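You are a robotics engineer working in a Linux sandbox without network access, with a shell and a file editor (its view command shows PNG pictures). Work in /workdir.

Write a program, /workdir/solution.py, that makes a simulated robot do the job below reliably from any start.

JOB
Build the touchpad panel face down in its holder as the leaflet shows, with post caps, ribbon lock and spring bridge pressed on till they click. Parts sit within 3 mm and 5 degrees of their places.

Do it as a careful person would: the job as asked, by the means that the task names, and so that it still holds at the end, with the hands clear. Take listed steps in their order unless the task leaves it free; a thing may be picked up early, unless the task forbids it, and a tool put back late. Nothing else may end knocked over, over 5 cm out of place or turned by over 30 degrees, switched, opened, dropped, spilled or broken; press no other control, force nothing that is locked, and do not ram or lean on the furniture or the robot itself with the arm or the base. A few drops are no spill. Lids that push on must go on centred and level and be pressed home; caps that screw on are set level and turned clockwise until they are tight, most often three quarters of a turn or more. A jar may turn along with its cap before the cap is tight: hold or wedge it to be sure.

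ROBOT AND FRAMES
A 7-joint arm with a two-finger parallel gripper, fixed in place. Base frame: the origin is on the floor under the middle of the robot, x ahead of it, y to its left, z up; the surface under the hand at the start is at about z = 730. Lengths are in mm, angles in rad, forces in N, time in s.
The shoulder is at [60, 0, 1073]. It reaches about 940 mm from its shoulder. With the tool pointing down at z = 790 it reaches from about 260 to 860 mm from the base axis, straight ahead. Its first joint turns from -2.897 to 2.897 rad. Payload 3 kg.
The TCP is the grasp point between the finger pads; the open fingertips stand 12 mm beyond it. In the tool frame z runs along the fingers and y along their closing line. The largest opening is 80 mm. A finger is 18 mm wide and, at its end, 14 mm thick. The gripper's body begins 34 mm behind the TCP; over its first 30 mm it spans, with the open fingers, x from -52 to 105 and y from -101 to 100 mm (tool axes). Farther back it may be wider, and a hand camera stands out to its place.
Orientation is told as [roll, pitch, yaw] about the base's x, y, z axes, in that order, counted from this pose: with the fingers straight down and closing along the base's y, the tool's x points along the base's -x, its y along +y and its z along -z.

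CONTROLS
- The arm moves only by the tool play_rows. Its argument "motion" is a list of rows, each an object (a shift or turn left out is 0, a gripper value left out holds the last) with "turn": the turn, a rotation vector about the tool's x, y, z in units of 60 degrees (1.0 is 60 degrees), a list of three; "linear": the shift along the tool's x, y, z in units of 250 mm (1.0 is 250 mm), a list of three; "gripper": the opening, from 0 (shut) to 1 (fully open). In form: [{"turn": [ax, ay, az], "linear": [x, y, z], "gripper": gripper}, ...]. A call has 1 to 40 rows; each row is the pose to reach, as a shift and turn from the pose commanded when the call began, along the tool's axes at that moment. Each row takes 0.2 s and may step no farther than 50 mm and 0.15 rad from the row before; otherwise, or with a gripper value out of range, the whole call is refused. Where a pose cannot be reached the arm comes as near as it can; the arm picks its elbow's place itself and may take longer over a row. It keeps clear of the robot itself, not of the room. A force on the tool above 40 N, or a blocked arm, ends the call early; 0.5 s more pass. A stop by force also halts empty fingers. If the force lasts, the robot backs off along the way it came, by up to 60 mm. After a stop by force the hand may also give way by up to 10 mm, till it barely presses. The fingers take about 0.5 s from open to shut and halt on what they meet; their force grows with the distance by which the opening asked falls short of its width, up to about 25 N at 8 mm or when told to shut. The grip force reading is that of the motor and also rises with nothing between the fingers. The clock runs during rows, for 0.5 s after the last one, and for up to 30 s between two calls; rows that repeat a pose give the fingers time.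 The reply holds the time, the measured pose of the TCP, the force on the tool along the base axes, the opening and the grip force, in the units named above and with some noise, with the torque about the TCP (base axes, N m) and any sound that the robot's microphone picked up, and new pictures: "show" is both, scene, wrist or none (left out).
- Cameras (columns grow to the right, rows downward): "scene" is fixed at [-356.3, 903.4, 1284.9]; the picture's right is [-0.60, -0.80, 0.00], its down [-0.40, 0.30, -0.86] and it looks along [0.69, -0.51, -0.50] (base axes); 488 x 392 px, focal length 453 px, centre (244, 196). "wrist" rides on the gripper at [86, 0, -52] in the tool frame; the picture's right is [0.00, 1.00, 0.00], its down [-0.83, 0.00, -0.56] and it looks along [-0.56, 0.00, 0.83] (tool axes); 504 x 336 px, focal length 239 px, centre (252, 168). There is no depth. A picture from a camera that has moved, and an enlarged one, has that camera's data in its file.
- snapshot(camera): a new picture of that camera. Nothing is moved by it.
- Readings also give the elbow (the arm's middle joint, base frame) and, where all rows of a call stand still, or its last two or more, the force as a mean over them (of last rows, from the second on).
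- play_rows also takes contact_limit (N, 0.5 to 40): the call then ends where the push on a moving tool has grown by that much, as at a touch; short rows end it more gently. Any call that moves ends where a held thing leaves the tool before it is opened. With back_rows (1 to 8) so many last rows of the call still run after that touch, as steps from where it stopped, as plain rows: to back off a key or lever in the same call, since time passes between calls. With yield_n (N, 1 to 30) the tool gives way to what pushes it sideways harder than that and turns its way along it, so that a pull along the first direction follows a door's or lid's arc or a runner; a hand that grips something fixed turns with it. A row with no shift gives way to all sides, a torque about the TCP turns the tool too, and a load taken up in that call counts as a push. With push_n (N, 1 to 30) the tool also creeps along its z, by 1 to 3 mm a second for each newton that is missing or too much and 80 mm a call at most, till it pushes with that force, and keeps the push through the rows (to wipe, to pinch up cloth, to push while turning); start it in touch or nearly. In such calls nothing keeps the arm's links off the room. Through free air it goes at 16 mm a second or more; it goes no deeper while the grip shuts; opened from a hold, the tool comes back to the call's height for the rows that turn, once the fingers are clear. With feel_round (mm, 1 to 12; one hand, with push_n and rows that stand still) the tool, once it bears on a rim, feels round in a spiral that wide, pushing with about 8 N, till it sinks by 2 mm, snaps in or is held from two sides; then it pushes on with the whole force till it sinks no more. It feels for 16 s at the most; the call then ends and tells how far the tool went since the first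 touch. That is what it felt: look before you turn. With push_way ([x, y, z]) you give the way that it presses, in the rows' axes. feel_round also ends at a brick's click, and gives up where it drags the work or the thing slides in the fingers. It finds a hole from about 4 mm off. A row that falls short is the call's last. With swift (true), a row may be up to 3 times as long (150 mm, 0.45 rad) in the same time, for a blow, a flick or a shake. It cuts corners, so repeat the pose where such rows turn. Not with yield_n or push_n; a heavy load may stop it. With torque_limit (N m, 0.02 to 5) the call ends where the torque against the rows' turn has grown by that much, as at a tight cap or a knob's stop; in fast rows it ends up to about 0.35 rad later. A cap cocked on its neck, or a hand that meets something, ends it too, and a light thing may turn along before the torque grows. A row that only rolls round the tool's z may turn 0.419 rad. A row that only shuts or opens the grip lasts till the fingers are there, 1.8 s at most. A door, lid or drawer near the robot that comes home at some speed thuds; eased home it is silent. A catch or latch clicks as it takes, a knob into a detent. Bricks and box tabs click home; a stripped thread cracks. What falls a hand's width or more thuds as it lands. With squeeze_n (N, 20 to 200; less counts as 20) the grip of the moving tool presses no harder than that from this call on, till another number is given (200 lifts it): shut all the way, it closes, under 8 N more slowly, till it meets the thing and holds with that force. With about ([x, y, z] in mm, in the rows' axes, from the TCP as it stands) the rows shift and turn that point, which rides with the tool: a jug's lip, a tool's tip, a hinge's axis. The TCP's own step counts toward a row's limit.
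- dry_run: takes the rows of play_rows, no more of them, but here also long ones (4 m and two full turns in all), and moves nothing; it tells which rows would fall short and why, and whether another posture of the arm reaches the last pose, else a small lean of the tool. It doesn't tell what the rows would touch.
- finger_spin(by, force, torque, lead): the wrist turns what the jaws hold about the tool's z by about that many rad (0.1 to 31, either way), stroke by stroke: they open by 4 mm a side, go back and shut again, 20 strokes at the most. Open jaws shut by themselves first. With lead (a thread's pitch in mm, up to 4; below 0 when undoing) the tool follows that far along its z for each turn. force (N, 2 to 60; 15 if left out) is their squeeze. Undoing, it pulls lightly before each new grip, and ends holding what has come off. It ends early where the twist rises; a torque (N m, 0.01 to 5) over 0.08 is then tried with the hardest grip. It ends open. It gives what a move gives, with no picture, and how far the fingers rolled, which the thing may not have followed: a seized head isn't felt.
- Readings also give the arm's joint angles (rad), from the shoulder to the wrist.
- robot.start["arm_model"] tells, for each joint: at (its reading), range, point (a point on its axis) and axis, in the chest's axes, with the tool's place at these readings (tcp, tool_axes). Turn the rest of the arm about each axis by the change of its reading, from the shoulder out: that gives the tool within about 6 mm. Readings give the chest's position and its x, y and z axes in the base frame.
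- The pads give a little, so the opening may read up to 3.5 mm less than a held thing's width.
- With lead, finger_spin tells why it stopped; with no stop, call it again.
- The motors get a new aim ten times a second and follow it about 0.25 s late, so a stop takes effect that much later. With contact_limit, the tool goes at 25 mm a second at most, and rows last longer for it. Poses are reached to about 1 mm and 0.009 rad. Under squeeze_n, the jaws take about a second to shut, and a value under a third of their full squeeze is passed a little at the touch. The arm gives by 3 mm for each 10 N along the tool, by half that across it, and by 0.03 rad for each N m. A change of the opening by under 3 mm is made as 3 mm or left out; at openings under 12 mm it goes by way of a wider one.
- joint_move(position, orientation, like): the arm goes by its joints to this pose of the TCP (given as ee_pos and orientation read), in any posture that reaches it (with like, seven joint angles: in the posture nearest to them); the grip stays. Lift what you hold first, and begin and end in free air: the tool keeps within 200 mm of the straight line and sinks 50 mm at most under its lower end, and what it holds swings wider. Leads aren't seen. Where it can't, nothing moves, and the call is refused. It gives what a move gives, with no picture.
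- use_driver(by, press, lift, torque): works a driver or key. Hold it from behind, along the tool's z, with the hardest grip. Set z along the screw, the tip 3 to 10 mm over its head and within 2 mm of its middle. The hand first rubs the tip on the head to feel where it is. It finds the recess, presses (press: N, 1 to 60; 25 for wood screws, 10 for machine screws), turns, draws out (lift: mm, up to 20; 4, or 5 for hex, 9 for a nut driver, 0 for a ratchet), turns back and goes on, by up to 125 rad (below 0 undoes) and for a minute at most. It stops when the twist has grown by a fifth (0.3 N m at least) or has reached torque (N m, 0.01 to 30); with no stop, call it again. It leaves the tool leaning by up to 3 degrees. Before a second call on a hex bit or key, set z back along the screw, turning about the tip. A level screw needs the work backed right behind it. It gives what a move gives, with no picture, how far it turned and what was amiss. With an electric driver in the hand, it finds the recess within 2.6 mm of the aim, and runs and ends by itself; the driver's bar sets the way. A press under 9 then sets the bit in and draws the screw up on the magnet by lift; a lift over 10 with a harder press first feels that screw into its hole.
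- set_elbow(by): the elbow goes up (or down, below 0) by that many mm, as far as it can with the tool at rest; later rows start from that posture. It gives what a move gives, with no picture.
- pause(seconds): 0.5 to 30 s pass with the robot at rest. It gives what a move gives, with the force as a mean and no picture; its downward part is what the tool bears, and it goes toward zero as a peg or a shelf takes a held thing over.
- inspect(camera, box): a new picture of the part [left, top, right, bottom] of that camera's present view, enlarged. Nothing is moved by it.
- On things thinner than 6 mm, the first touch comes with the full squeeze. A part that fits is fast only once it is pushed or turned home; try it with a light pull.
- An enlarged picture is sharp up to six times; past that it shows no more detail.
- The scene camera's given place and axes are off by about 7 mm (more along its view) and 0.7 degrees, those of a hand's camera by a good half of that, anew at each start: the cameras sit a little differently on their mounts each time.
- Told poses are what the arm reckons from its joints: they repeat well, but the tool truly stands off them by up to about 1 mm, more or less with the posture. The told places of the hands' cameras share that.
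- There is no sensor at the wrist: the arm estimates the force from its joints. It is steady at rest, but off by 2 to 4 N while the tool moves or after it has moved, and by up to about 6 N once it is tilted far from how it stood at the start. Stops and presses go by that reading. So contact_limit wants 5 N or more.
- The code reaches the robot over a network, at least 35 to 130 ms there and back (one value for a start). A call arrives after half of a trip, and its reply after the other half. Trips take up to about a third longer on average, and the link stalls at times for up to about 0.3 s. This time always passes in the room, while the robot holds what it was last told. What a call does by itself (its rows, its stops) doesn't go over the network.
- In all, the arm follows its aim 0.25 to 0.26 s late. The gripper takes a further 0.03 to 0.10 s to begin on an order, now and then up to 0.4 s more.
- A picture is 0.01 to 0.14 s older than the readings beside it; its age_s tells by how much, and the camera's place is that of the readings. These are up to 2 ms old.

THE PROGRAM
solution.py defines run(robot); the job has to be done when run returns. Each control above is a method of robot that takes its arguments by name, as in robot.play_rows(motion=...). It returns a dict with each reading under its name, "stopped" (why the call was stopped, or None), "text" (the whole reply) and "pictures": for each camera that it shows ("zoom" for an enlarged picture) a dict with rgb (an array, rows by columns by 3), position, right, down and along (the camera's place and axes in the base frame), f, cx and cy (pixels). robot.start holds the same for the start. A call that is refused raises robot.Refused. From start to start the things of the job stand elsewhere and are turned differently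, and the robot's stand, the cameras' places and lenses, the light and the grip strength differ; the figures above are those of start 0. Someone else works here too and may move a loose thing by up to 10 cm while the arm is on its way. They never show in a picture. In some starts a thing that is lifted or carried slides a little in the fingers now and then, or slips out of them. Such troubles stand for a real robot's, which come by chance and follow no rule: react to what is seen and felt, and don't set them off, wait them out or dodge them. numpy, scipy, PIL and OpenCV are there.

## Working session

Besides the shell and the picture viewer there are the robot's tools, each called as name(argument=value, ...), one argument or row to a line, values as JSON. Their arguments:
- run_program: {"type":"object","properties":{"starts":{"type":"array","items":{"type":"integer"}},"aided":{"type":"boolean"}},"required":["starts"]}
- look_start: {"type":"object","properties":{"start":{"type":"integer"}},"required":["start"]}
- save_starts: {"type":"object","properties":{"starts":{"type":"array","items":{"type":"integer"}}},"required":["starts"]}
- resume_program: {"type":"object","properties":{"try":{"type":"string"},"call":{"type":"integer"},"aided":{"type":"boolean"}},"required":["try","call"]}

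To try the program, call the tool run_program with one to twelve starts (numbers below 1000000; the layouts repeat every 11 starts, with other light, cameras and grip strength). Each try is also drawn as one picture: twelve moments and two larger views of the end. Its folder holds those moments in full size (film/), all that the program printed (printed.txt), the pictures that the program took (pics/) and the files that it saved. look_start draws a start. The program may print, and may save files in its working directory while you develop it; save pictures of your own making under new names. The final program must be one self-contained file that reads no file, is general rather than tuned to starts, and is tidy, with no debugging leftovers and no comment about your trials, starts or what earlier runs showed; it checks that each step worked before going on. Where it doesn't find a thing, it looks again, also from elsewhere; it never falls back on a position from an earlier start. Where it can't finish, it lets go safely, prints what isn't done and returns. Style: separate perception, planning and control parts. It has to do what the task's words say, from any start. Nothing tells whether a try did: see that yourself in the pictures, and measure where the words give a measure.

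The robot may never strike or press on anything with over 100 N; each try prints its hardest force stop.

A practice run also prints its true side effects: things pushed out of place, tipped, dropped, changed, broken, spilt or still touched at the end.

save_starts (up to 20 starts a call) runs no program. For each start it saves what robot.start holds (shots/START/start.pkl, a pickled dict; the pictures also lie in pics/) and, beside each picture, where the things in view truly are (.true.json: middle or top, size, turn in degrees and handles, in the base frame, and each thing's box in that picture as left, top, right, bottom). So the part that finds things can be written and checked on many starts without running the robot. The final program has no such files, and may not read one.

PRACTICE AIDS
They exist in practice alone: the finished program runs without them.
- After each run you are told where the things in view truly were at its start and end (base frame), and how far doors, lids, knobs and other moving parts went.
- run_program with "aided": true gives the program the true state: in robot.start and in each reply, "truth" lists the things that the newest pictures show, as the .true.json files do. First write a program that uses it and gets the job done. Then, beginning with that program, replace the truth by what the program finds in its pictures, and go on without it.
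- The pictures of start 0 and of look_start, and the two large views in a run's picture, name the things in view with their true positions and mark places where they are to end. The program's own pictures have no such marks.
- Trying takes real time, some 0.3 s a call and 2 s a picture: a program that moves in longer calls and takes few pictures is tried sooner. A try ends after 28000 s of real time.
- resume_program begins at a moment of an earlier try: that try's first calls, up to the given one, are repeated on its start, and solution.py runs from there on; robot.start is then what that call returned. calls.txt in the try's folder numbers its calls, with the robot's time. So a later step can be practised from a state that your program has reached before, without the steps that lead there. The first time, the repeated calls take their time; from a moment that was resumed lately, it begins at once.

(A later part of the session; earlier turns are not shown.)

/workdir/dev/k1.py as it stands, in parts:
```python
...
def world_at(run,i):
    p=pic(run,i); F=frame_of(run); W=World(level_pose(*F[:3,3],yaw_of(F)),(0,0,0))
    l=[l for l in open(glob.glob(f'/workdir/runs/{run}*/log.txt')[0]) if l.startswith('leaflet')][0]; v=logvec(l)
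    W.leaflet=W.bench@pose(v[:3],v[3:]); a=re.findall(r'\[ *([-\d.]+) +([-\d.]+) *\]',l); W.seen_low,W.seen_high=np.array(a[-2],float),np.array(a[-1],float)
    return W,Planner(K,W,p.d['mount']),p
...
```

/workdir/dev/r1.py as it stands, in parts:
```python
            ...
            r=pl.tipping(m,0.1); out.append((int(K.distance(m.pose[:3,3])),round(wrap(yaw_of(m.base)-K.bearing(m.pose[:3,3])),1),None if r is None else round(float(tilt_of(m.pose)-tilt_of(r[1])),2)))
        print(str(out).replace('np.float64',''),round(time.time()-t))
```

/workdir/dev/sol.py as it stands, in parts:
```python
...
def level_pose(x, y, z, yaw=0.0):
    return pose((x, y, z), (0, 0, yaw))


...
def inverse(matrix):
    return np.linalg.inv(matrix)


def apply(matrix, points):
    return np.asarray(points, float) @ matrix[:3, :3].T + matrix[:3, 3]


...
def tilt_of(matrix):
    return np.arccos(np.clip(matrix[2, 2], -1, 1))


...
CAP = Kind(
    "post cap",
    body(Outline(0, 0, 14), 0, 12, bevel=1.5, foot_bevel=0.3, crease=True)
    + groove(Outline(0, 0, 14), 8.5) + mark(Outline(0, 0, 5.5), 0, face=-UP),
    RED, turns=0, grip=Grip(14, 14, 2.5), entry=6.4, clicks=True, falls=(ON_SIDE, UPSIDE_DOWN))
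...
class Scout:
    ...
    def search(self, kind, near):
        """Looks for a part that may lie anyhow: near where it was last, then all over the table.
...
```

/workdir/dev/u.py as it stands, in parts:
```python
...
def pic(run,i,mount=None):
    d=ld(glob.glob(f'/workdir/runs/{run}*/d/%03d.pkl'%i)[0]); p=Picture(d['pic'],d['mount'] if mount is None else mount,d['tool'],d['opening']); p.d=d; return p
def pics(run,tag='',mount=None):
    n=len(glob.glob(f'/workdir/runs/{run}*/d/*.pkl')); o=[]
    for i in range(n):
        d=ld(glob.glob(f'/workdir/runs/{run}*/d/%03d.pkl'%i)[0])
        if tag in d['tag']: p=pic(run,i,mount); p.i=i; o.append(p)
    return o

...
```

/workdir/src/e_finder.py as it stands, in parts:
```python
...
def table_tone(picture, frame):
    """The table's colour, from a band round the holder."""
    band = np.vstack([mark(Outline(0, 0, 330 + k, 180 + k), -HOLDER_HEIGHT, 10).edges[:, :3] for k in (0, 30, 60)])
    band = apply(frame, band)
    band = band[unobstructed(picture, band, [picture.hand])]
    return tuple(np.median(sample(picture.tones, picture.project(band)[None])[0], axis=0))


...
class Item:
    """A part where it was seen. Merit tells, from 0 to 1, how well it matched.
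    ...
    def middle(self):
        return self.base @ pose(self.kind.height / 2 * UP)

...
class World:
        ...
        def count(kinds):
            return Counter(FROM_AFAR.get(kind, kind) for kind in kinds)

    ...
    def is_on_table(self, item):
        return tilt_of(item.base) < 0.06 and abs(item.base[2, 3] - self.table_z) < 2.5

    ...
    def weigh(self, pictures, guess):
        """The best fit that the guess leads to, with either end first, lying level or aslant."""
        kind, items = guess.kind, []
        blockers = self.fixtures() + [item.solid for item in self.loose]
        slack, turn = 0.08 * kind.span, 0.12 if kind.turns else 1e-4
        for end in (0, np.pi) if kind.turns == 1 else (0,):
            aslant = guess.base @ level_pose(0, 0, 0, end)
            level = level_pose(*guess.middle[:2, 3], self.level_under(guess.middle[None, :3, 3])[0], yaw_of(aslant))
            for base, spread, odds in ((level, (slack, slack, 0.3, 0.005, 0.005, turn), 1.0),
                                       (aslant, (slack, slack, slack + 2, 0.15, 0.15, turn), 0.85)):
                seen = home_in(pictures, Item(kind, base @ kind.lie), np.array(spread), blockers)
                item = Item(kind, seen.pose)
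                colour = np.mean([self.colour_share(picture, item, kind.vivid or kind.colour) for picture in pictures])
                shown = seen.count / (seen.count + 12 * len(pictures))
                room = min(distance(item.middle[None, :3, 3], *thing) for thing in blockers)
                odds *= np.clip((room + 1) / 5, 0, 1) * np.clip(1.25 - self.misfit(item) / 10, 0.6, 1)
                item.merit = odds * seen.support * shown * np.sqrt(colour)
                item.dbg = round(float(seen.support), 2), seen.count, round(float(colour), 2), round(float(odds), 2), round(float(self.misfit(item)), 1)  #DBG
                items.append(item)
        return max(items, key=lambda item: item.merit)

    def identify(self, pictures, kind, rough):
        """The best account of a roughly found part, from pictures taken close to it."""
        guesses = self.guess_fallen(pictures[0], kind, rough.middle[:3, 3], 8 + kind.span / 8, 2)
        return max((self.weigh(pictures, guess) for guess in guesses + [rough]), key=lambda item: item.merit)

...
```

```bash
cd /workdir; for s in 91 94; do echo == $s; grep -v -E "^swing|^soft|^take|^  pic|^combed" runs/032_start$s/log.txt | grep -B24 -A8 "could not be stood" | cut -c1-150; done
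```

```text
== 91
examined post cap [-0.4 -0.3 0.0|0.000 0.000 0.000] True T(0.8 0.6 -0.4 yaw 0 tilt 0)
INJECT post cap 0.65 152
DROPPED post cap None [ 35.828 -34.285  76.446]
FAIL the post cap slipped out of the fingers
placed [0.0 0.0 3.2|0.000 0.000 0.000] 0.17 70 1.0 0.0 0 T(-26.1 -98.5 -34.0 yaw 0 tilt 180)
placed [0.0 0.0 3.2|0.000 0.000 0.000] 0.1 140 1.0 0.0 0 T(-26.1 -98.5 -34.0 yaw 0 tilt 180)
identified [ 100. -132.   -1.] 3.14 0.7 (0.86, 179, 0.84, 1.0, 0.7) T(0.6 0.3 0.4 yaw 0 tilt 180)
recover ([2.36, 0.0, 0.0, 0.0, 0.0, 0.0, 12.0], 1.0) False
set down [-0.3 -0.9 1.2|0.000 0.002 0.006] [ 100. -140.    6.] 3.14
identified [ 100. -140.   -2.] 3.12 0.64 (0.93, 179, 0.85, 0.85, 2.0) T(-0.7 -0.3 1.5 yaw 0 tilt 180)
recover tip False
set down [0.5 -0.2 1.0|-0.003 0.003 0.004] [ 101. -141.    5.] 1.98
identified [ 102. -140.   -0.] 1.57 0.53 (0.76, 162, 0.9, 0.85, 1.3) T(-0.0 -0.5 0.9 yaw -91 tilt 90)
recover ([3.14, 0.0, 0.0, 0.0, 0.0, 0.0, 12.0], 1.0) False
set down [-0.3 0.9 1.8|-0.001 0.000 -0.001] [ 104. -144.    1.] 1.57
identified [  99. -140.   -0.] 1.58 0.54 (0.77, 162, 0.9, 0.85, 1.2) T(0.4 -0.2 0.9 yaw -91 tilt 90)
recover ([3.14, 0.0, 0.0, 0.0, 0.0, 0.0, 12.0], 1.1) False
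set down [-0.1 -0.1 1.4|0.001 0.001 0.001] [ 104. -144.    1.] 1.57
identified [ 101. -139.   -0.] 1.58 0.57 (0.81, 161, 0.9, 0.85, 1.2) T(-0.3 -0.5 0.3 yaw -90 tilt 90)
recover ([3.14, 0.0, 0.0, 0.0, 0.0, 0.0, 12.0], 1.1) False
set down [-0.4 0.0 1.3|-0.000 0.000 -0.006] [ 104. -144.    1.] 1.57
identified [  99. -140.   -1.] 1.58 0.56 (0.8, 162, 0.91, 0.85, 1.6) T(-0.1 -0.3 0.7 yaw -89 tilt 90)
recover tip False
set down [0.8 -0.8 0.7|-0.001 -0.004 -0.000] [  99. -140.   -3.] 0.48
FAIL the fallen post cap could not be stood up
identified [ 101. -141.   -0.] 0.0 0.67 (0.8, 178, 0.9, 1.0, 0.4) T(0.6 -0.3 0.0 yaw 0 tilt 0)
recover ([-0.78, 0.0, 0.0, 0.0, 0.0, 0.0, 12.0], 0.6) False
fetch post cap  [ 101. -141.    0.]
again post cap 16 [((0.6), (0.79), ([0.84, 0.89, 0.99, 1.  , 1.  , 4.77])), ((0.6), (0.79), ([0.84, 0.89, 0.99, 1.  , 1.  , 4.77]))]
examined post cap [-0.4 -0.5 0.0|0.000 0.000 -0.000] True T(1.0 0.2 -0.4 yaw 0 tilt 0)
held [-0.1 -0.0 0.4|-0.000 0.004 -0.000] 0.67 52 T(-0.9 -0.2 0.4 yaw 0 tilt 0)
held [0.0 0.0 0.4|0.000 0.007 0.000] 0.65 52 T(-1.0 -0.2 0.3 yaw 0 tilt 0)
local frame [0.0 0.5 0.1|0.000 -0.000 0.000] 0.53 55
== 94
fetch post cap  [ 361. -172.    0.]
again post cap 16 [((0.7), (0.84), ([0.89, 0.91, 0.99, 1.  , 1.  , 4.76])), ((0.7), (0.84), ([0.89, 0.91, 0.99, 1.  , 1.  , 4.76]))]
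examined post cap [-0.7 0.2 0.0|0.000 0.000 0.000] True T(0.8 0.3 0.1 yaw 0 tilt 0)
INJECT post cap 0.78 65
DROPPED post cap None [97.09  10.054 75.781]
FAIL the post cap slipped out of the fingers
identified [ 89. -10.   5.] 3.14 0.68 (0.83, 166, 0.88, 1.0, 0.6) T(-0.3 0.1 0.7 yaw 0 tilt 180)
recover ([5.11, 0.0, 6.0, -0.06, 0.0, 3.0, 12.0], 4.3) False
set down [0.1 -0.5 0.5|-0.000 -0.003 -0.002] [ 140. -140.    6.] 3.14
identified [ 142. -141.   -1.] 3.14 0.67 (0.81, 178, 0.87, 1.0, 0.6) T(-0.3 0.8 0.6 yaw 0 tilt 180)
recover tip False
set down [0.3 -0.0 2.3|0.002 -0.002 -0.002] [ 143. -142.    5.] 1.94
identified [ 141. -139.   -0.] 1.58 0.54 (0.76, 164, 0.92, 0.85, 1.4) T(-0.8 -0.3 0.9 yaw -90 tilt 90)
recover ([3.14, 0.0, 0.0, 0.0, 0.0, 0.0, 12.0], 1.1) False
set down [-0.2 -0.3 1.5|0.004 -0.001 -0.000] [ 144. -144.    1.] 1.57
identified [ 142. -139.   -0.] 1.51 0.55 (0.77, 164, 0.92, 0.85, 1.5) T(-0.4 0.2 0.8 yaw -92 tilt 86)
recover ([3.14, -0.1, 0.0, 0.0, 0.0, 0.0, 12.0], 1.1) False
set down [-0.4 -0.9 1.5|0.003 0.001 -0.001] [ 144. -144.    1.] 1.57
identified [ 140. -139.   -0.] 1.58 0.54 (0.76, 164, 0.92, 0.85, 1.2) T(-0.1 -0.1 0.7 yaw -90 tilt 90)
recover ([3.14, 0.0, 0.0, 0.0, 0.0, 0.0, 12.0], 1.0) False
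set down [-0.1 0.0 1.6|-0.000 0.001 0.001] [ 144. -144.    1.] 1.57
identified [ 138. -142.   -0.] 1.58 0.57 (0.8, 164, 0.91, 0.85, 1.3) T(-0.1 -0.4 0.8 yaw -91 tilt 90)
recover tip False
set down [0.5 0.1 0.9|0.003 -0.002 0.001] [ 137. -141.   -3.] 0.39
FAIL the fallen post cap could not be stood up
identified [ 139. -143.   -0.] 0.0 0.71 (0.84, 178, 0.91, 1.0, 0.4) T(0.1 0.3 0.5 yaw 0 tilt 0)
recover ([-0.78, 0.0, 0.0, 0.0, 0.0, 0.0, 12.0], 0.6) False
fetch post cap  [ 139. -143.    0.]
again post cap 16 [((0.2), (0.83), ([0.89, 0.91, 0.97, 1.  , 1.  , 4.75])), ((0.2), (0.83), ([0.89, 0.91, 0.97, 1.  , 1.  , 4.75]))]
examined post cap [-0.1 -0.1 0.0|0.000 0.000 -0.000] True T(0.3 0.4 0.1 yaw 0 tilt 0)
held [-0.1 -0.0 -0.1|-0.001 0.009 -0.000] 0.59 54 T(-0.4 -0.2 -0.1 yaw 0 tilt 0)
held [0.0 -0.1 -0.2|-0.000 0.008 -0.000] 0.61 54 T(-0.5 -0.1 -1.0 yaw 0 tilt 0)
local frame [0.4 -0.6 -0.0|-0.000 0.000 -0.001] 0.81 27
```

```bash
cd /workdir; python3 - <<'EOF'
def sub(f,a,b):
    s=open(f).read(); assert s.count(a)==1,(f,a,s.count(a)); open(f,'w').write(s.replace(a,b))
e='src/e_finder.py'
sub(e,'''        for end in (0, np.pi) if kind.turns == 1 else (0,):
''','''        roll = 1e-4 if kind.turns and not (kind.upright or kind).turns else 0.15  # a round part's roll doesn't show
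        for end in (0, np.pi) if kind.turns == 1 else (0,):
''')
sub(e,"(slack, slack, slack + 2, 0.15, 0.15, turn)","(slack, slack, slack + 2, roll, 0.15, turn)")
EOF
cd dev; cat > r14.py <<'EOF'
from k1 import *
def show(W,it): return (apply(inverse(W.frame),it.middle[:3,3]).round(1).tolist(),round(float(tilt_of(it.pose)),2),round(float(tilt_of(it.base)),2),round(float(it.merit),2),it.dbg,W.is_on_table(it))
for run in ('032_start91','032_start94'):
    L=open(f'/workdir/runs/{run}/log.txt').read().split('\n'); L=[l for l in L if not l.startswith('swing')]
    for k,l in enumerate(L):
        if l.startswith('STEP'): name=l
        if l.startswith('identified') and 'post cap' in name and 'tilt 90' in l and 'close' in L[k-2]:
            i=int(L[k-2].split()[1]); W,pl,p=world_at(run,i); W.table=table_tone(pic(run,pics(run,'cal')[0].i-1,p.d['mount']),W.frame) if 'tb' not in dir() or tb[0]!=run else tb[1]; tb=(run,W.table)
            v=[float(x) for x in re.search(r'\[([^\]]*)\]',l).group(1).split()]
            g=Item(CAP,W.frame@level_pose(v[0],v[1],-6,0)); it=W.identify([pic(run,i),pic(run,i+1)],CAP,g); print(l[:60],L[k+1][:14],show(W,it))
EOF
python3 r14.py | sed 's/np.float64//g; s/np.//g'; cat mk_resume.py | tail -22; for s in 122 124; do grep -A3 -B3 -E " (68[5-9]|69[0-2]|98[5-9]|99[0-4])\.[0-9] s" ../runs/032_start$s/calls.txt | tr '\n' ';'; echo; done
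```

```text
identified [ 102. -140.   -0.] 1.57 0.53 (0.76, 162, 0.9, 0. recover ([3.14 ([102.4, -139.8, -1.4], 1.61, 0.03, 0.5, (0.71, 168, 0.91, 0.84, 2.6), True_)
identified [  99. -140.   -0.] 1.58 0.54 (0.77, 162, 0.9, 0. recover ([3.14 ([99.0, -140.5, -0.4], 1.59, 0.02, 0.5, (0.72, 148, 0.9, 0.85, 1.6), True_)
identified [ 101. -139.   -0.] 1.58 0.57 (0.81, 161, 0.9, 0. recover ([3.14 ([101.8, -138.9, -1.3], 1.6, 0.03, 0.52, (0.73, 169, 0.91, 0.85, 2.5), True_)
identified [  99. -140.   -1.] 1.58 0.56 (0.8, 162, 0.91, 0. recover tip Fa ([99.4, -140.1, -0.3], 1.59, 0.02, 0.5, (0.72, 148, 0.9, 0.85, 1.5), True_)
identified [-145. -214.    1.] 1.57 0.56 (0.68, 166, 0.9, 1. recover tip Fa ([-144.7, -214.0, 0.7], 1.57, 0.0, 0.56, (0.68, 166, 0.9, 1.0, 0.3), True_)
identified [ 141. -139.   -0.] 1.58 0.54 (0.76, 164, 0.92, 0 recover ([3.14 ([141.1, -139.3, -0.2], 1.58, 0.01, 0.54, (0.76, 163, 0.92, 0.85, 1.2), True_)
identified [ 140. -139.   -0.] 1.58 0.54 (0.76, 164, 0.92, 0 recover ([3.14 ([139.9, -139.3, -0.1], 1.58, 0.01, 0.54, (0.76, 163, 0.92, 0.85, 1.2), True_)
identified [ 138. -142.   -0.] 1.58 0.57 (0.8, 164, 0.91, 0. recover tip Fa ([138.3, -141.8, -0.4], 1.58, 0.01, 0.55, (0.77, 163, 0.92, 0.85, 1.4), True_)
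open('/workdir/dev/x_resume.py','w').write(f'''

class _P:
    def __init__(s,r):
        s._r=r; s.start=dict(r.start); s.start.setdefault('arm_model',{st['arm_model']!r}); s.start['pictures']=r.snapshot(camera='wrist')['pictures']
    def __getattr__(s,k): return getattr(s._r,k)
def _bear(A):
    A.arm.mount=np.array({m.tolist()!r}); W=A.world=World(np.array({F.tolist()!r}),{tuple(float(x) for x in table)!r})
    W.leaflet=W.bench@pose({v[:3].tolist()!r},{v[3:].tolist()!r}); W.seen_low,W.seen_high=np.array({[float(x) for x in a[-2]]!r}),np.array({[float(x) for x in a[-1]]!r})
    W.built=[Item(k,W.frame@pose(s)) for k,s in STEPS[:{n}]]; A.steps=A.steps[{n}:{n}+{stop}]; A.planner=Planner(A.kinematics,W,A.arm.mount)
    dbg('mount', twist_of(A.arm.mount), 'frame', twist_of(W.frame))
    A.free_hand(W.frame); st=A.steps; A.steps=STEPS[{n}+1:]; _sv(A); A.steps=st; A.stray=Item(A.steps[0][0],W.frame@pose({drop!r})); A.skip=True
_sv=Scout.survey
def _sv2(A):
    if A.__dict__.pop('skip',False): return
    _sv(A)
Scout.get_bearings=_bear; Scout.survey=_sv2
_run2=run
def run(robot): _run2(_P(robot))
''')
calls=[l.split() for l in open(f'/workdir/runs/{run}/calls.txt')]
print('step',n,STEPS[n][0].name,'call',[c for c in calls if float(c[1])<=t][-3:])
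462 681.0 s play_rows;463 682.8 s play_rows;464 684.3 s play_rows;465 685.6 s play_rows;466 687.4 s play_rows;467 689.0 s joint_move;468 690.8 s play_rows;469 692.0 s play_rows;470 693.4 s play_rows;471 693.4 s snapshot;472 694.9 s joint_move;--;601 981.0 s joint_move;602 981.8 s play_rows;603 981.8 s inspect;604 990.1 s joint_move;605 990.9 s play_rows;606 992.0 s play_rows;607 993.8 s play_rows;608 995.5 s play_rows;609 996.3 s play_rows;610 997.5 s play_rows;
445 681.4 s play_rows;446 683.2 s play_rows;447 684.7 s joint_move;448 686.5 s play_rows;449 687.6 s play_rows;450 688.6 s play_rows;451 690.0 s play_rows;452 691.9 s joint_move;453 692.6 s play_rows;454 692.7 s inspect;455 696.3 s joint_move;456 697.1 s play_rows;457 697.1 s inspect;--;631 980.6 s play_rows;632 982.4 s play_rows;633 984.2 s play_rows;634 985.4 s play_rows;635 987.2 s play_rows;636 990.1 s joint_move;637 991.8 s play_rows;638 993.0 s play_rows;639 994.4 s play_rows;640 996.4 s joint_move;641 997.3 s play_rows;642 997.4 s inspect;
```

```bash
cd /workdir; cat dev/final.sh; cat dev/build.sh; wc -l src/*
```

```text
#!/bin/bash
# final build: no logging lines, no extras
cd /workdir
python3 - <<'PY'
import glob,re
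s='\n\n\n'.join(open(f).read().strip('\n') for f in sorted(glob.glob('src/*.py')))+'\n'
s=''.join(l for l in s.splitlines(True) if '#DBG' not in l)
open('solution.py','w').write(s)
PY
python3 -m py_compile solution.py && awk 'length>120{print "long",FNR}' solution.py; wc -l solution.py
#!/bin/bash
# usage: build.sh [extra files appended]  -> solution.py ; always refreshes dev/sol.py (no extras)
cd /workdir
cat src/*.py > dev/sol.py
cat src/*.py "$@" > solution.py
python3 -m py_compile solution.py
   105 src/a_geometry.py
   169 src/b_shapes.py
   230 src/c_parts.py
   283 src/d_vision.py
   457 src/e_finder.py
   340 src/f_planning.py
   117 src/g_control.py
   580 src/h_task.py
  2281 total
```

```bash
cd /workdir; dev/final.sh; cat src/a_geometry.py src/b_shapes.py src/c_parts.py
```

```text
long 314
2242 solution.py
"""Assembles the touchpad panel in its holder, in the order of the leaflet.

Perception fits edge models of the parts to pictures from the wrist (World).
Planning picks grasps and routes that keep clear of what was seen (Planner).
Control turns poses into calls of the robot (Arm). The job itself, with its
checks and its ways of recovering, is put together from these (Assembler).

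Lengths are in mm, angles in rad and forces in N. Poses are 4 x 4 matrices in
the base frame unless their name says otherwise.
"""
import re
from collections import Counter
from dataclasses import dataclass, field, replace
from functools import cached_property, lru_cache
from itertools import islice, product, zip_longest

import cv2
import numpy as np
from scipy.ndimage import map_coordinates
from scipy.optimize import least_squares
from scipy.spatial.transform import Rotation


class Failure(Exception):
    """A step could not be done."""


# ---------------------------------------------------------------------------
# Geometry
# ---------------------------------------------------------------------------

FINGERS_DOWN = np.diag([-1.0, 1.0, -1.0, 1.0])


def pose(position=(0, 0, 0), turn=(0, 0, 0)):
    """The pose with this position and rotation vector."""
    matrix = np.eye(4)
    matrix[:3, :3] = Rotation.from_rotvec(turn).as_matrix()
    matrix[:3, 3] = position
    return matrix


def level_pose(x, y, z, yaw=0.0):
    return pose((x, y, z), (0, 0, yaw))


def tool_pose(position, yaw, lean=0.0):
    """Fingers down, turned by yaw, their tips leaning toward the yaw's direction."""
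    return pose(position, (0, 0, yaw)) @ pose(turn=(0, -lean, 0)) @ FINGERS_DOWN


def inverse(matrix):
    return np.linalg.inv(matrix)


def apply(matrix, points):
    return np.asarray(points, float) @ matrix[:3, :3].T + matrix[:3, 3]


def shifted(matrix, by):
    return pose(by) @ matrix


def turn_of(matrix):
    return Rotation.from_matrix(matrix[:3, :3]).as_rotvec()


def yaw_of(matrix):
    """The turn about the vertical, taken from the y axis."""
    return np.arctan2(-matrix[0, 1], matrix[1, 1])


def tilt_of(matrix):
    return np.arccos(np.clip(matrix[2, 2], -1, 1))


def wrap(angle, low=-np.pi):
    return (angle - low) % (2 * np.pi) + low


def norm(vector, axis=None):
    return np.linalg.norm(vector, axis=axis)


def gap(a, b):
    """The level distance between two poses."""
    return norm(a[:2, 3] - b[:2, 3])


def blend(a, b, share):
    """The pose that lies this share of the straight way from a to b."""
    result = a @ pose(turn=share * turn_of(inverse(a) @ b))
    result[:3, 3] = a[:3, 3] + share * (b[:3, 3] - a[:3, 3])
    return result


def twist_of(matrix):
    return np.r_[matrix[:3, 3], turn_of(matrix)]


def differ(a, b, sideways, upward, turn):
    """Whether two poses differ by more than this."""
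    twist = twist_of(inverse(a) @ b)
    return norm(twist[:2]) > sideways or abs(twist[2]) > upward or norm(twist[3:]) > turn


# ---------------------------------------------------------------------------
# Shapes: the edges and solids of things, with z up from their foot
# ---------------------------------------------------------------------------

UP = np.array([0.0, 0.0, 1.0])


@dataclass
class Outline:
    """A level rectangle, or a circle where only one size is given."""
    x: float
    y: float
    length: float
    width: float = None

    def corners(self, z, inset=0.0):
        if self.width is None:
            angles = np.linspace(0, 2 * np.pi, 32, endpoint=False)
            plan = (self.length / 2 - inset) * np.c_[np.cos(angles), np.sin(angles)]
        else:
            half = np.array([self.length, self.width]) / 2 - inset
            plan = half * [[-1, -1], [1, -1], [1, 1], [-1, 1]]
        return np.c_[plan + [self.x, self.y], np.full(len(plan), z)]

    def border(self, z, step, inset=0.0):
        """Points all round, at most about a step apart."""
        corners = self.corners(z, inset)
        if self.width is None:
            return corners[::2 if self.length < 40 else 1]
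        return np.vstack([np.linspace(a, b, int(norm(b - a) / step) + 1, endpoint=False)
                          for a, b in zip(corners, np.roll(corners, -1, 0))])


@dataclass
class Shape:
    """An edge row holds a point, its tangent, the normals of the two faces that
    meet there and whether it shows also when both of them are in view. A solid
    row holds the lowest and the highest corner and whether it is round."""
    edges: np.ndarray = field(default_factory=lambda: np.zeros((0, 13)))
    solids: np.ndarray = field(default_factory=lambda: np.zeros((0, 7)))

    def __add__(self, other):
        return Shape(np.vstack([self.edges, other.edges]), np.vstack([self.solids, other.solids]))

    def moved(self, x=0.0, y=0.0, z=0.0):
        return Shape(self.edges + np.r_[x, y, z, np.zeros(10)], self.solids + [x, y, z, x, y, z, 0])

    def bulk(self):
        """The solids alone: they hide other edges but show none of their own."""
        return Shape(solids=self.solids)

    @cached_property
    def core(self):
        """The solids less their bevelled tops: what hides the shape's own edges."""
        solids = self.solids.copy()
        solids[:, 5] = np.maximum(solids[:, 5] - 1.6, solids[:, 2] + 0.5)
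        return solids

    @cached_property
    def rims(self):
        """For each solid, points along the rims of its bottom and its top."""
        return [np.vstack([outline.border(z, 20) for z in (low, high)]) for outline, low, high in self.prisms()]

    @cached_property
    def skin(self):
        """Points all over the faces of the solids."""
        points = []
        for outline, low, high in self.prisms():
            half = min(outline.length, outline.width or np.inf) / 2
            step = np.clip(half / 2.1, 3.3, 8)
            points += [outline.border(z, step) for z in np.linspace(low, high, int((high - low) / 12) + 2)]
            points += [outline.border(z, step, inset) for z in (low, high) for inset in np.arange(step, half, step)]
        return np.vstack(points)

    @cached_property
    def deepened(self):
        """The solids drawn out downward, so that a thin one cannot pass between the points of a skin."""
        return Shape(solids=self.solids - [0, 0, 12, 0, 0, 0, 0])

    def prisms(self):
        for low, high, is_round in zip(self.solids[:, :3], self.solids[:, 3:6], self.solids[:, 6]):
            yield Outline(*(low + high)[:2] / 2, *(high - low)[:1 if is_round else 2]), low[2], high[2]


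def distance(points, shape, place, most=60.0):
    """How near the points come to the shape's solids: below 0 inside them, and no more than most."""
    points = apply(inverse(place), points)
    low, high = shape.solids[:, :3], shape.solids[:, 3:6]
    points = points[np.all((points > low.min(0) - most) & (points < high.max(0) + most), axis=1)]
    if not len(points):
        return most
    offsets = np.abs(points[:, None] - (low + high) / 2)
    is_round = shape.solids[:, 6] > 0
    offsets[:, is_round, 0] = norm(offsets[:, is_round, :2], 2)
    offsets[:, is_round, 1] = 0
    excess = offsets - (high - low) / 2
    return np.min(norm(np.maximum(excess, 0), 2) + np.minimum(excess.max(2), 0), initial=most)


def unit(vectors):
    return vectors / np.linalg.norm(vectors, axis=-1, keepdims=True)


def line(start, end, face_a, face_b, marked, step):
    count = int(np.clip(round(norm(end - start) / step), 1, 70))
    shares = (np.arange(count)[:, None] + 1.0) / (count + 1)
    rest = np.r_[unit(end - start), face_a, face_b, marked]
    return np.c_[start + shares * (end - start), np.tile(rest, (count, 1))]


def loft(outline, profile, marked=(), hollow=False, step=3.0):
    """The edges of a body with a profile of (inset, z) pairs. The rings whose
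    numbers are marked show as creases too."""
    rings = [outline.corners(z, inset) for inset, z in profile]
    outward = np.cross(unit(np.roll(rings[0], -1, 0) - rings[0]), UP) * (-1 if hollow else 1)
    faces = [np.tile(-UP, (len(outward), 1))]
    for (inset_a, z_a), (inset_b, z_b) in zip(profile, profile[1:]):
        faces.append(unit(outward * (z_b - z_a) + UP * (inset_b - inset_a) * (-1 if hollow else 1)))
    faces.append(np.tile(UP, (len(outward), 1)))
    rows = []
    for k, ring in enumerate(rings):
        for i, corner in enumerate(ring):
            rows.append(line(corner, ring[(i + 1) % len(ring)], faces[k][i], faces[k + 1][i], k in marked, step))
            if k and not hollow and corner[2] - rings[k - 1][i, 2] > 4:
                rows.append(line(rings[k - 1][i], corner, faces[k][i - 1], faces[k][i], False, min(step, 2)))
    return Shape(edges=np.vstack(rows))


def body(outline, low, high, bevel=0.0, foot_bevel=0.0, crease=False, step=3.0):
    profile = [(0, low + foot_bevel), (0, high - bevel)]
    if foot_bevel:
        profile.insert(0, (foot_bevel, low))
    if bevel:
        profile.append((bevel, high))
    shape = loft(outline, profile, [len(profile) - 1] if crease else [], step=step)
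    shape.solids = np.r_[outline.corners(low).min(0), outline.corners(high).max(0), outline.width is None][None]
    return shape


def hole(outline, low, high, step=3.0):
    return loft(outline, [(0, low), (0, high)], hollow=True, step=step)


def mark(outline, z, step=3.0, face=UP):
    """A change of colour on a level face."""
    ring = outline.corners(z)
    return Shape(edges=np.vstack([line(a, b, face, face, True, step) for a, b in zip(ring, np.roll(ring, -1, 0))]))


def groove(outline, z):
    """A line round an upright wall."""
    ring = outline.corners(z)
    ends = [(a, b, unit(np.cross(b - a, UP))) for a, b in zip(ring, np.roll(ring, -1, 0))]
    return Shape(edges=np.vstack([line(a, b, outward, outward, True, 3.0) for a, b, outward in ends]))


def thinned(shape, keep_every):
    return Shape(shape.edges[::keep_every], shape.solids)


def together(shapes):
    return sum(shapes, Shape())


def blocks(*prisms):
    """Solids without edges, each given by its outline's numbers, its bottom and its top."""
    return together(body(Outline(*outline), low, high).bulk() for outline, low, high in prisms)


# ---------------------------------------------------------------------------
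# The kit: what its parts look like, where they are gripped and where they go
# ---------------------------------------------------------------------------

HOLDER_HEIGHT = 6.0
POSTS = [(x, y) for x in (-121, 49) for y in (-43, 43)]

WINDOWS = together(hole(Outline(*window), 0.6, 3.6)
                   for window in ((-96, 0, 21.3, 61.3), (-20, 0, 97.3, 61.3), (99, 0, 36.3, 66.3)))
RIM = blocks(((0, -56.75, 270, 2.5), 0, 12.6), ((0, 56.75, 270, 2.5), 0, 12.6),
             ((-133.75, 0, 2.5, 116), 0, 12.6), ((133.75, 0, 2.5, 116), 0, 12.6))
COMPONENTS = blocks(((-58.5, 12, 21, 9), 1.2, 17.5), ((-59.5, -11, 16), 1.2, 7), ((-25, 40, 43, 15), 1.2, 14),
                    ((32.5, 0.5, 14, 23), 1.2, 4.5), ((-6.5, -42, 36, 7), 1.2, 8.7))


def post(x, y, low, high):
    outline = Outline(x, y, 5)
    return thinned(loft(outline, [(0, low), (0, high - 2.5), (1, high)]), 2) + body(outline, low, high).bulk()


def panel(top):
    """A thin sheet with a hole for each post."""
    outline = Outline(0, 0, 186, 104)
    return (body(outline, 0, top).bulk() + mark(outline, top)
            + together(thinned(mark(Outline(x, y, 6), top), 3) for x in (-85, 85) for y in (-43, 43)))


FRAME = (WINDOWS + RIM + mark(Outline(0, 0, 270.5, 116.5), 12.6, step=4)
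         + together(post(x, y, 5, 34) for x, y in POSTS)
         + together(post(99, y, 14, 24.5) + body(Outline(99, y, 10), 3, 14).bulk() for y in (-46, 46)))

# The holder's base and border, and the frame's floor round the button's window.
HOLDER = blocks(((0, 0, 302, 150), -HOLDER_HEIGHT, 0), ((0, -61.5, 284, 7), 0, 6), ((0, 61.5, 284, 7), 0, 6),
                ((-138.5, 0, 7, 130), 0, 6), ((138.5, 0, 7, 130), 0, 6), ((-27, 0, 216, 116), 0, 3.6),
                ((126, 0, 18, 116), 0, 3.6), ((99, -45.5, 36, 25), 0, 3.6), ((99, 45.5, 36, 25), 0, 3.6))

# What shows of the holder round the frame: it is as dark as a black part.
BORDER = blocks(*(((x, y, length, width), -HOLDER_HEIGHT, top) for side in (-1, 1) for x, y, length, width, top in (
    (0, side * 67, 304, 18, 0), (side * 143, 0, 18, 152, 0), (0, side * 61.5, 284, 8, 6), (side * 138.5, 0, 8, 130, 6))))

# The leaflet's sheet, in axes at the middle of its foot, and the room that it takes with its stand.
LEAFLET_WIDTH, LEAFLET_LENGTH, LEAFLET_LEAN = 420.0, 297.0, np.radians(30)
SHEET_PLACE = pose((0, 0, 4), (np.pi / 2 - LEAFLET_LEAN, 0, 0))
SHEET = body(Outline(0, LEAFLET_LENGTH / 2, LEAFLET_WIDTH, LEAFLET_LENGTH), -4, 0, step=6)
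STAND = blocks(((0, 95, LEAFLET_WIDTH, 190), 0, 2),
               *(((0, (y + 190) / 2, 350, 190 - y), 0, 1.6 * y) for y in range(10, 150, 20)))

# Colours, as ranges of warmth, greenness and lightness against the table top.
BARE = ((-0.12, 0.10), (-0.07, 0.07), (-0.8, 0.35))
WHITE = ((0.15, 0.55), (-0.12, 0.06), (0.12, 9))
METAL = ((0.15, 0.55), (-0.12, 0.06), (-0.4, 9))
GREY = ((0.08, 0.55), (-0.12, 0.05), (-0.9, 0.40))
BLACK = ((0.10, 0.65), (-0.15, 0.12), (-9, -0.05))
AMBER = ((0.28, 9), (-0.10, 0.5), (-0.6, 9))
ORANGE = ((0.60, 9), (-0.10, 0.7), (-9, 9))
OCHRE = ((0.50, 1.3), (0.00, 0.25), (-0.6, 9))
RED = ((0.45, 9), (-9, -0.16), (-1.2, 0.5))
BLUE = ((-9, -0.08), (-0.3, -0.03), (-1.0, 0.6))
GREEN = ((-0.4, 0.6), (0.10, 9), (-9, 0.2))


@dataclass
class Grip:
    """The block that a part is held by. The fingers close over its width, at this turn from the
    part's x axis and at this place on it, with their tips at this height. Floor is the height of what is under them."""
    width: float
    length: float
    tips: float
    turn: float = 0.0
    at: tuple = (0, 0)
    floor: float = 0.0


@dataclass(eq=False)
class Kind:
    """A kind of part.

    turns: in how many ways it fits its seat, 0 for a round one.
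    entry: the height over its seat at which it first meets its guides.
    tell: a patch (outline, height, colour) that only one of its two ends has.
    hides: a part that no longer shows once this one is in its place.
    falls: the turns about its y axis in which it may come to lie, besides upright.
    fallen_grips: how it is gripped in each of them, if not over its whole length.
    vivid: its colour without glare, where the usual one is too wide to pick it out among other things.
    lie, upright: for a kind that stands for a fallen part, its pose on a level and its true kind.
    """
    name: str
    shape: Shape
    colour: tuple
    turns: int
    grip: Grip
    entry: float
    clicks: bool = False
    tell: tuple = None
    hides: "Kind" = None
    falls: tuple = ()
    fallen_grips: tuple = ()
    vivid: tuple = None
    lie: np.ndarray = field(default_factory=pose)
    upright: "Kind" = None

    @cached_property
    def corners(self):
        return apply(self.lie, np.vstack(self.shape.rims))

    @property
    def height(self):
        return self.corners[:, 2].max()

    @property
    def size(self):
        return 2 * np.abs(self.corners[:, :2]).max(0)

    @property
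    def span(self):
        return np.sqrt(self.size.prod())

    @cached_property
    def lies(self):
        """This kind upright and fallen. A fallen part is gripped along the axis that it has turned about."""
        kinds = [self]
        for turn, grip in zip_longest(self.falls, self.fallen_grips):
            corners = apply(pose(turn=(0, turn, 0)), self.corners)
            length, width, height = np.ptp(corners, axis=0)
            kinds.append(replace(self, lie=pose(-corners.min(0) - (length / 2, width / 2, 0), (0, turn, 0)),
                                 upright=self, falls=(), fallen_grips=(), turns=1 if turn < np.pi else self.turns,
                                 grip=grip or Grip(width, length, max(height / 2 - 6, 2.5), np.pi / 2)))
        return kinds


ON_SIDE, UPSIDE_DOWN = np.pi / 2, np.pi

TOUCHPAD = Kind(
    "touchpad",
    body(Outline(0, 0, 106, 70), 3, 5) + body(Outline(0, 0, 96, 60), 0, 3).bulk()
    + body(Outline(46, 0, 4, 22), 5, 17).bulk() + thinned(body(Outline(46, 0, 7, 26), 17, 31, bevel=1.0), 2)
    + together(thinned(mark(Outline(x, y, 9), 5), 5) for x in (-40, -20, 0, 20) for y in (-20, 0, 20)),
    WHITE, turns=1, grip=Grip(7, 26, 16, at=(46, 0), floor=5), entry=3, tell=(Outline(46, 0, 4, 20), 25, GREEN))
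LENS = Kind(
    "display lens",
    body(Outline(0, 0, 25.5, 65.3), 3.5, 13.7, crease=True, step=2) + body(Outline(0, 0, 20, 60), 0, 3.5).bulk()
    + mark(Outline(0, 0, 20, 60), 0, 2, -UP),
    AMBER, turns=2, grip=Grip(26, 66, 6.5), entry=3, falls=(ON_SIDE, UPSIDE_DOWN), vivid=ORANGE)
PLATE = Kind(
    "backing plate",
    panel(1.2) + mark(Outline(-60, 0, 30, 70), 1.2) + mark(Outline(62, 0, 12, 30), 1.2)
    + body(Outline(0, 0, 47, 27), 1.2, 13).bulk(),
    METAL, turns=1, grip=Grip(28, 48, 4, turn=np.pi / 2, floor=2), entry=27, tell=(Outline(-60, 0, 22, 56), 1, BARE),
    hides=TOUCHPAD)
SPACER = Kind(
    "grey spacer",
    body(Outline(0, 0, 12), 0, 16, bevel=0.5, foot_bevel=0.5, crease=True)
    + mark(Outline(0, 0, 7), 16) + mark(Outline(0, 0, 7), 0, face=-UP),
    GREY, turns=0, grip=Grip(12, 12, 7), entry=25, falls=(ON_SIDE,))
BOARD = Kind(
    "circuit board",
    panel(1.2) + body(Outline(62, 0, 15.2, 32.8), 1.2, 5.2, crease=True) + COMPONENTS
    + body(Outline(0, 0, 31.4, 27), 1.2, 24) + body(Outline(0, 0, 18, 31), 1.2, 24.4).bulk(),
    OCHRE, turns=1, grip=Grip(32, 31, 10, floor=2), entry=9, tell=(Outline(62, 0, 12, 29), 5.5, WHITE))
CAP = Kind(
    "post cap",
    body(Outline(0, 0, 14), 0, 12, bevel=1.5, foot_bevel=0.3, crease=True)
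    + groove(Outline(0, 0, 14), 8.5) + mark(Outline(0, 0, 5.5), 0, face=-UP),
    RED, turns=0, grip=Grip(14, 14, 2.5), entry=6.4, clicks=True, falls=(ON_SIDE, UPSIDE_DOWN))
LOCK = Kind(
    "ribbon lock",
    body(Outline(0, 0, 19.6, 37.4), 0, 13.6, crease=True, step=1.5)
    + groove(Outline(0, 0, 19.6, 37.4), 10.8) + mark(Outline(0, 0, 15.6, 33.4), 0, 1.5, -UP),
    BLUE, turns=2, grip=Grip(20, 38, 5), entry=4, clicks=True, falls=(ON_SIDE, UPSIDE_DOWN))
BUTTON = Kind(
    "door button",
    body(Outline(0, 0, 41.8, 71.8), 3, 5, step=2) + body(Outline(0, 0, 35, 65), 0, 3).bulk()
    + body(Outline(0, 0, 27.9, 41.6), 5, 13.7) + thinned(body(Outline(0, 0, 8), 13.7, 24.5, bevel=1.5), 2),
    WHITE, turns=2, grip=Grip(28, 42, 8, floor=5), entry=3, falls=(np.radians(138),))
SPRING = Kind(
    "button spring",
    body(Outline(0, 0, 12.6), 0, 16, crease=True)
    + mark(Outline(0, 0, 10.2), 16) + mark(Outline(0, 0, 10.2), 0, face=-UP),
    GREY, turns=0, grip=Grip(13, 13, 4), entry=10, falls=(ON_SIDE,))
BRIDGE = Kind(
    "spring bridge",
    body(Outline(0, 0, 21.6, 103.8), 16, 20, bevel=0.5) + body(Outline(0, 0, 21.6, 38.8), 20, 26, bevel=0.5)
    + together(body(Outline(0, y, 21.3, 12), 0, 16) for y in (-46, 46)),
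    BLACK, turns=2, grip=Grip(22, 104, 13), entry=9, clicks=True, falls=(ON_SIDE, UPSIDE_DOWN),
    fallen_grips=(Grip(39, 81, 6, turn=np.pi / 2, at=(18.3, 0)),
                  Grip(12, 22, 13, turn=np.pi / 2, at=(0, 46), floor=10.5)))

# Kinds that look like another one from afar.
FROM_AFAR = {SPRING: SPACER}

# The leaflet's steps: each part with its seat in the frame's axes.
STEPS = ([(TOUCHPAD, (-20, 0, 0.7)), (LENS, (-96, 0, 0)), (PLATE, (-36, 0, 7))]
         + [(SPACER, (x, y, 9)) for x, y in POSTS]
         + [(BOARD, (-36, 0, 25))]
         + [(CAP, (x, y, 27.6)) for x, y in POSTS]
         + [(LOCK, (26, 0, 27)), (BUTTON, (99, 0, 0)), (SPRING, (99, 0, 15)), (BRIDGE, (99, 0, 16))])


@lru_cache
def fingers(opening):
    """The two fingers in the tool's frame."""
    shape = Shape()
    for side in (-1, 1):
        shape += body(Outline(0, side * (opening / 2 + 7), 18, 14), -5.2, 11).bulk()
        for back in range(0, 30, 5):
            middle = side * (opening / 2 + 12.8 + 0.7 * back)
            shape += body(Outline(0, middle, 19, 11), -10.2 - back, -5.2 - back).bulk()
    return shape


@lru_cache
def sweep(opening):
    """Points on the face that the fingertips cover as they shut."""
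    along, across = np.linspace(-9, 9, 9), np.linspace(-1, 1, opening // 2 + 15) * (opening / 2 + 14)
    return np.array(list(product(along, across, [11])))


def hand_body(mount):
    """The gripper's body with the camera, and the wrist, in the tool's frame."""
    x, y, z = mount[:3, 3]
    return blocks(((0, 0, 46, 206), -105, -33), ((-41, 0, 24, 36), -90, -44), ((50, 0, 56, 20), -95, -60),
                  ((x, y, 42, 34), z - 30, z + 12), ((0, 0, 106), -250, -105), ((0, -62, 70, 70), -148, -105))


def finger_marks(opening):
    """The outlines of the finger pads that the wrist camera sees."""
    ends = np.array([[(9, 9.2, -4.5), (9, 9.2, 9)], [(9, 1.5, 10.2), (9, 12, 10.2)], [(-8.5, 1.5, -5), (-8.5, 6, -5)]])
    return Shape(edges=np.vstack([line(start, end, -UP, -UP, True, 1.0) for side in (-1, 1)
                                  for start, end in (ends + [0, opening / 2, 0]) * [1, side, 1]]))
```

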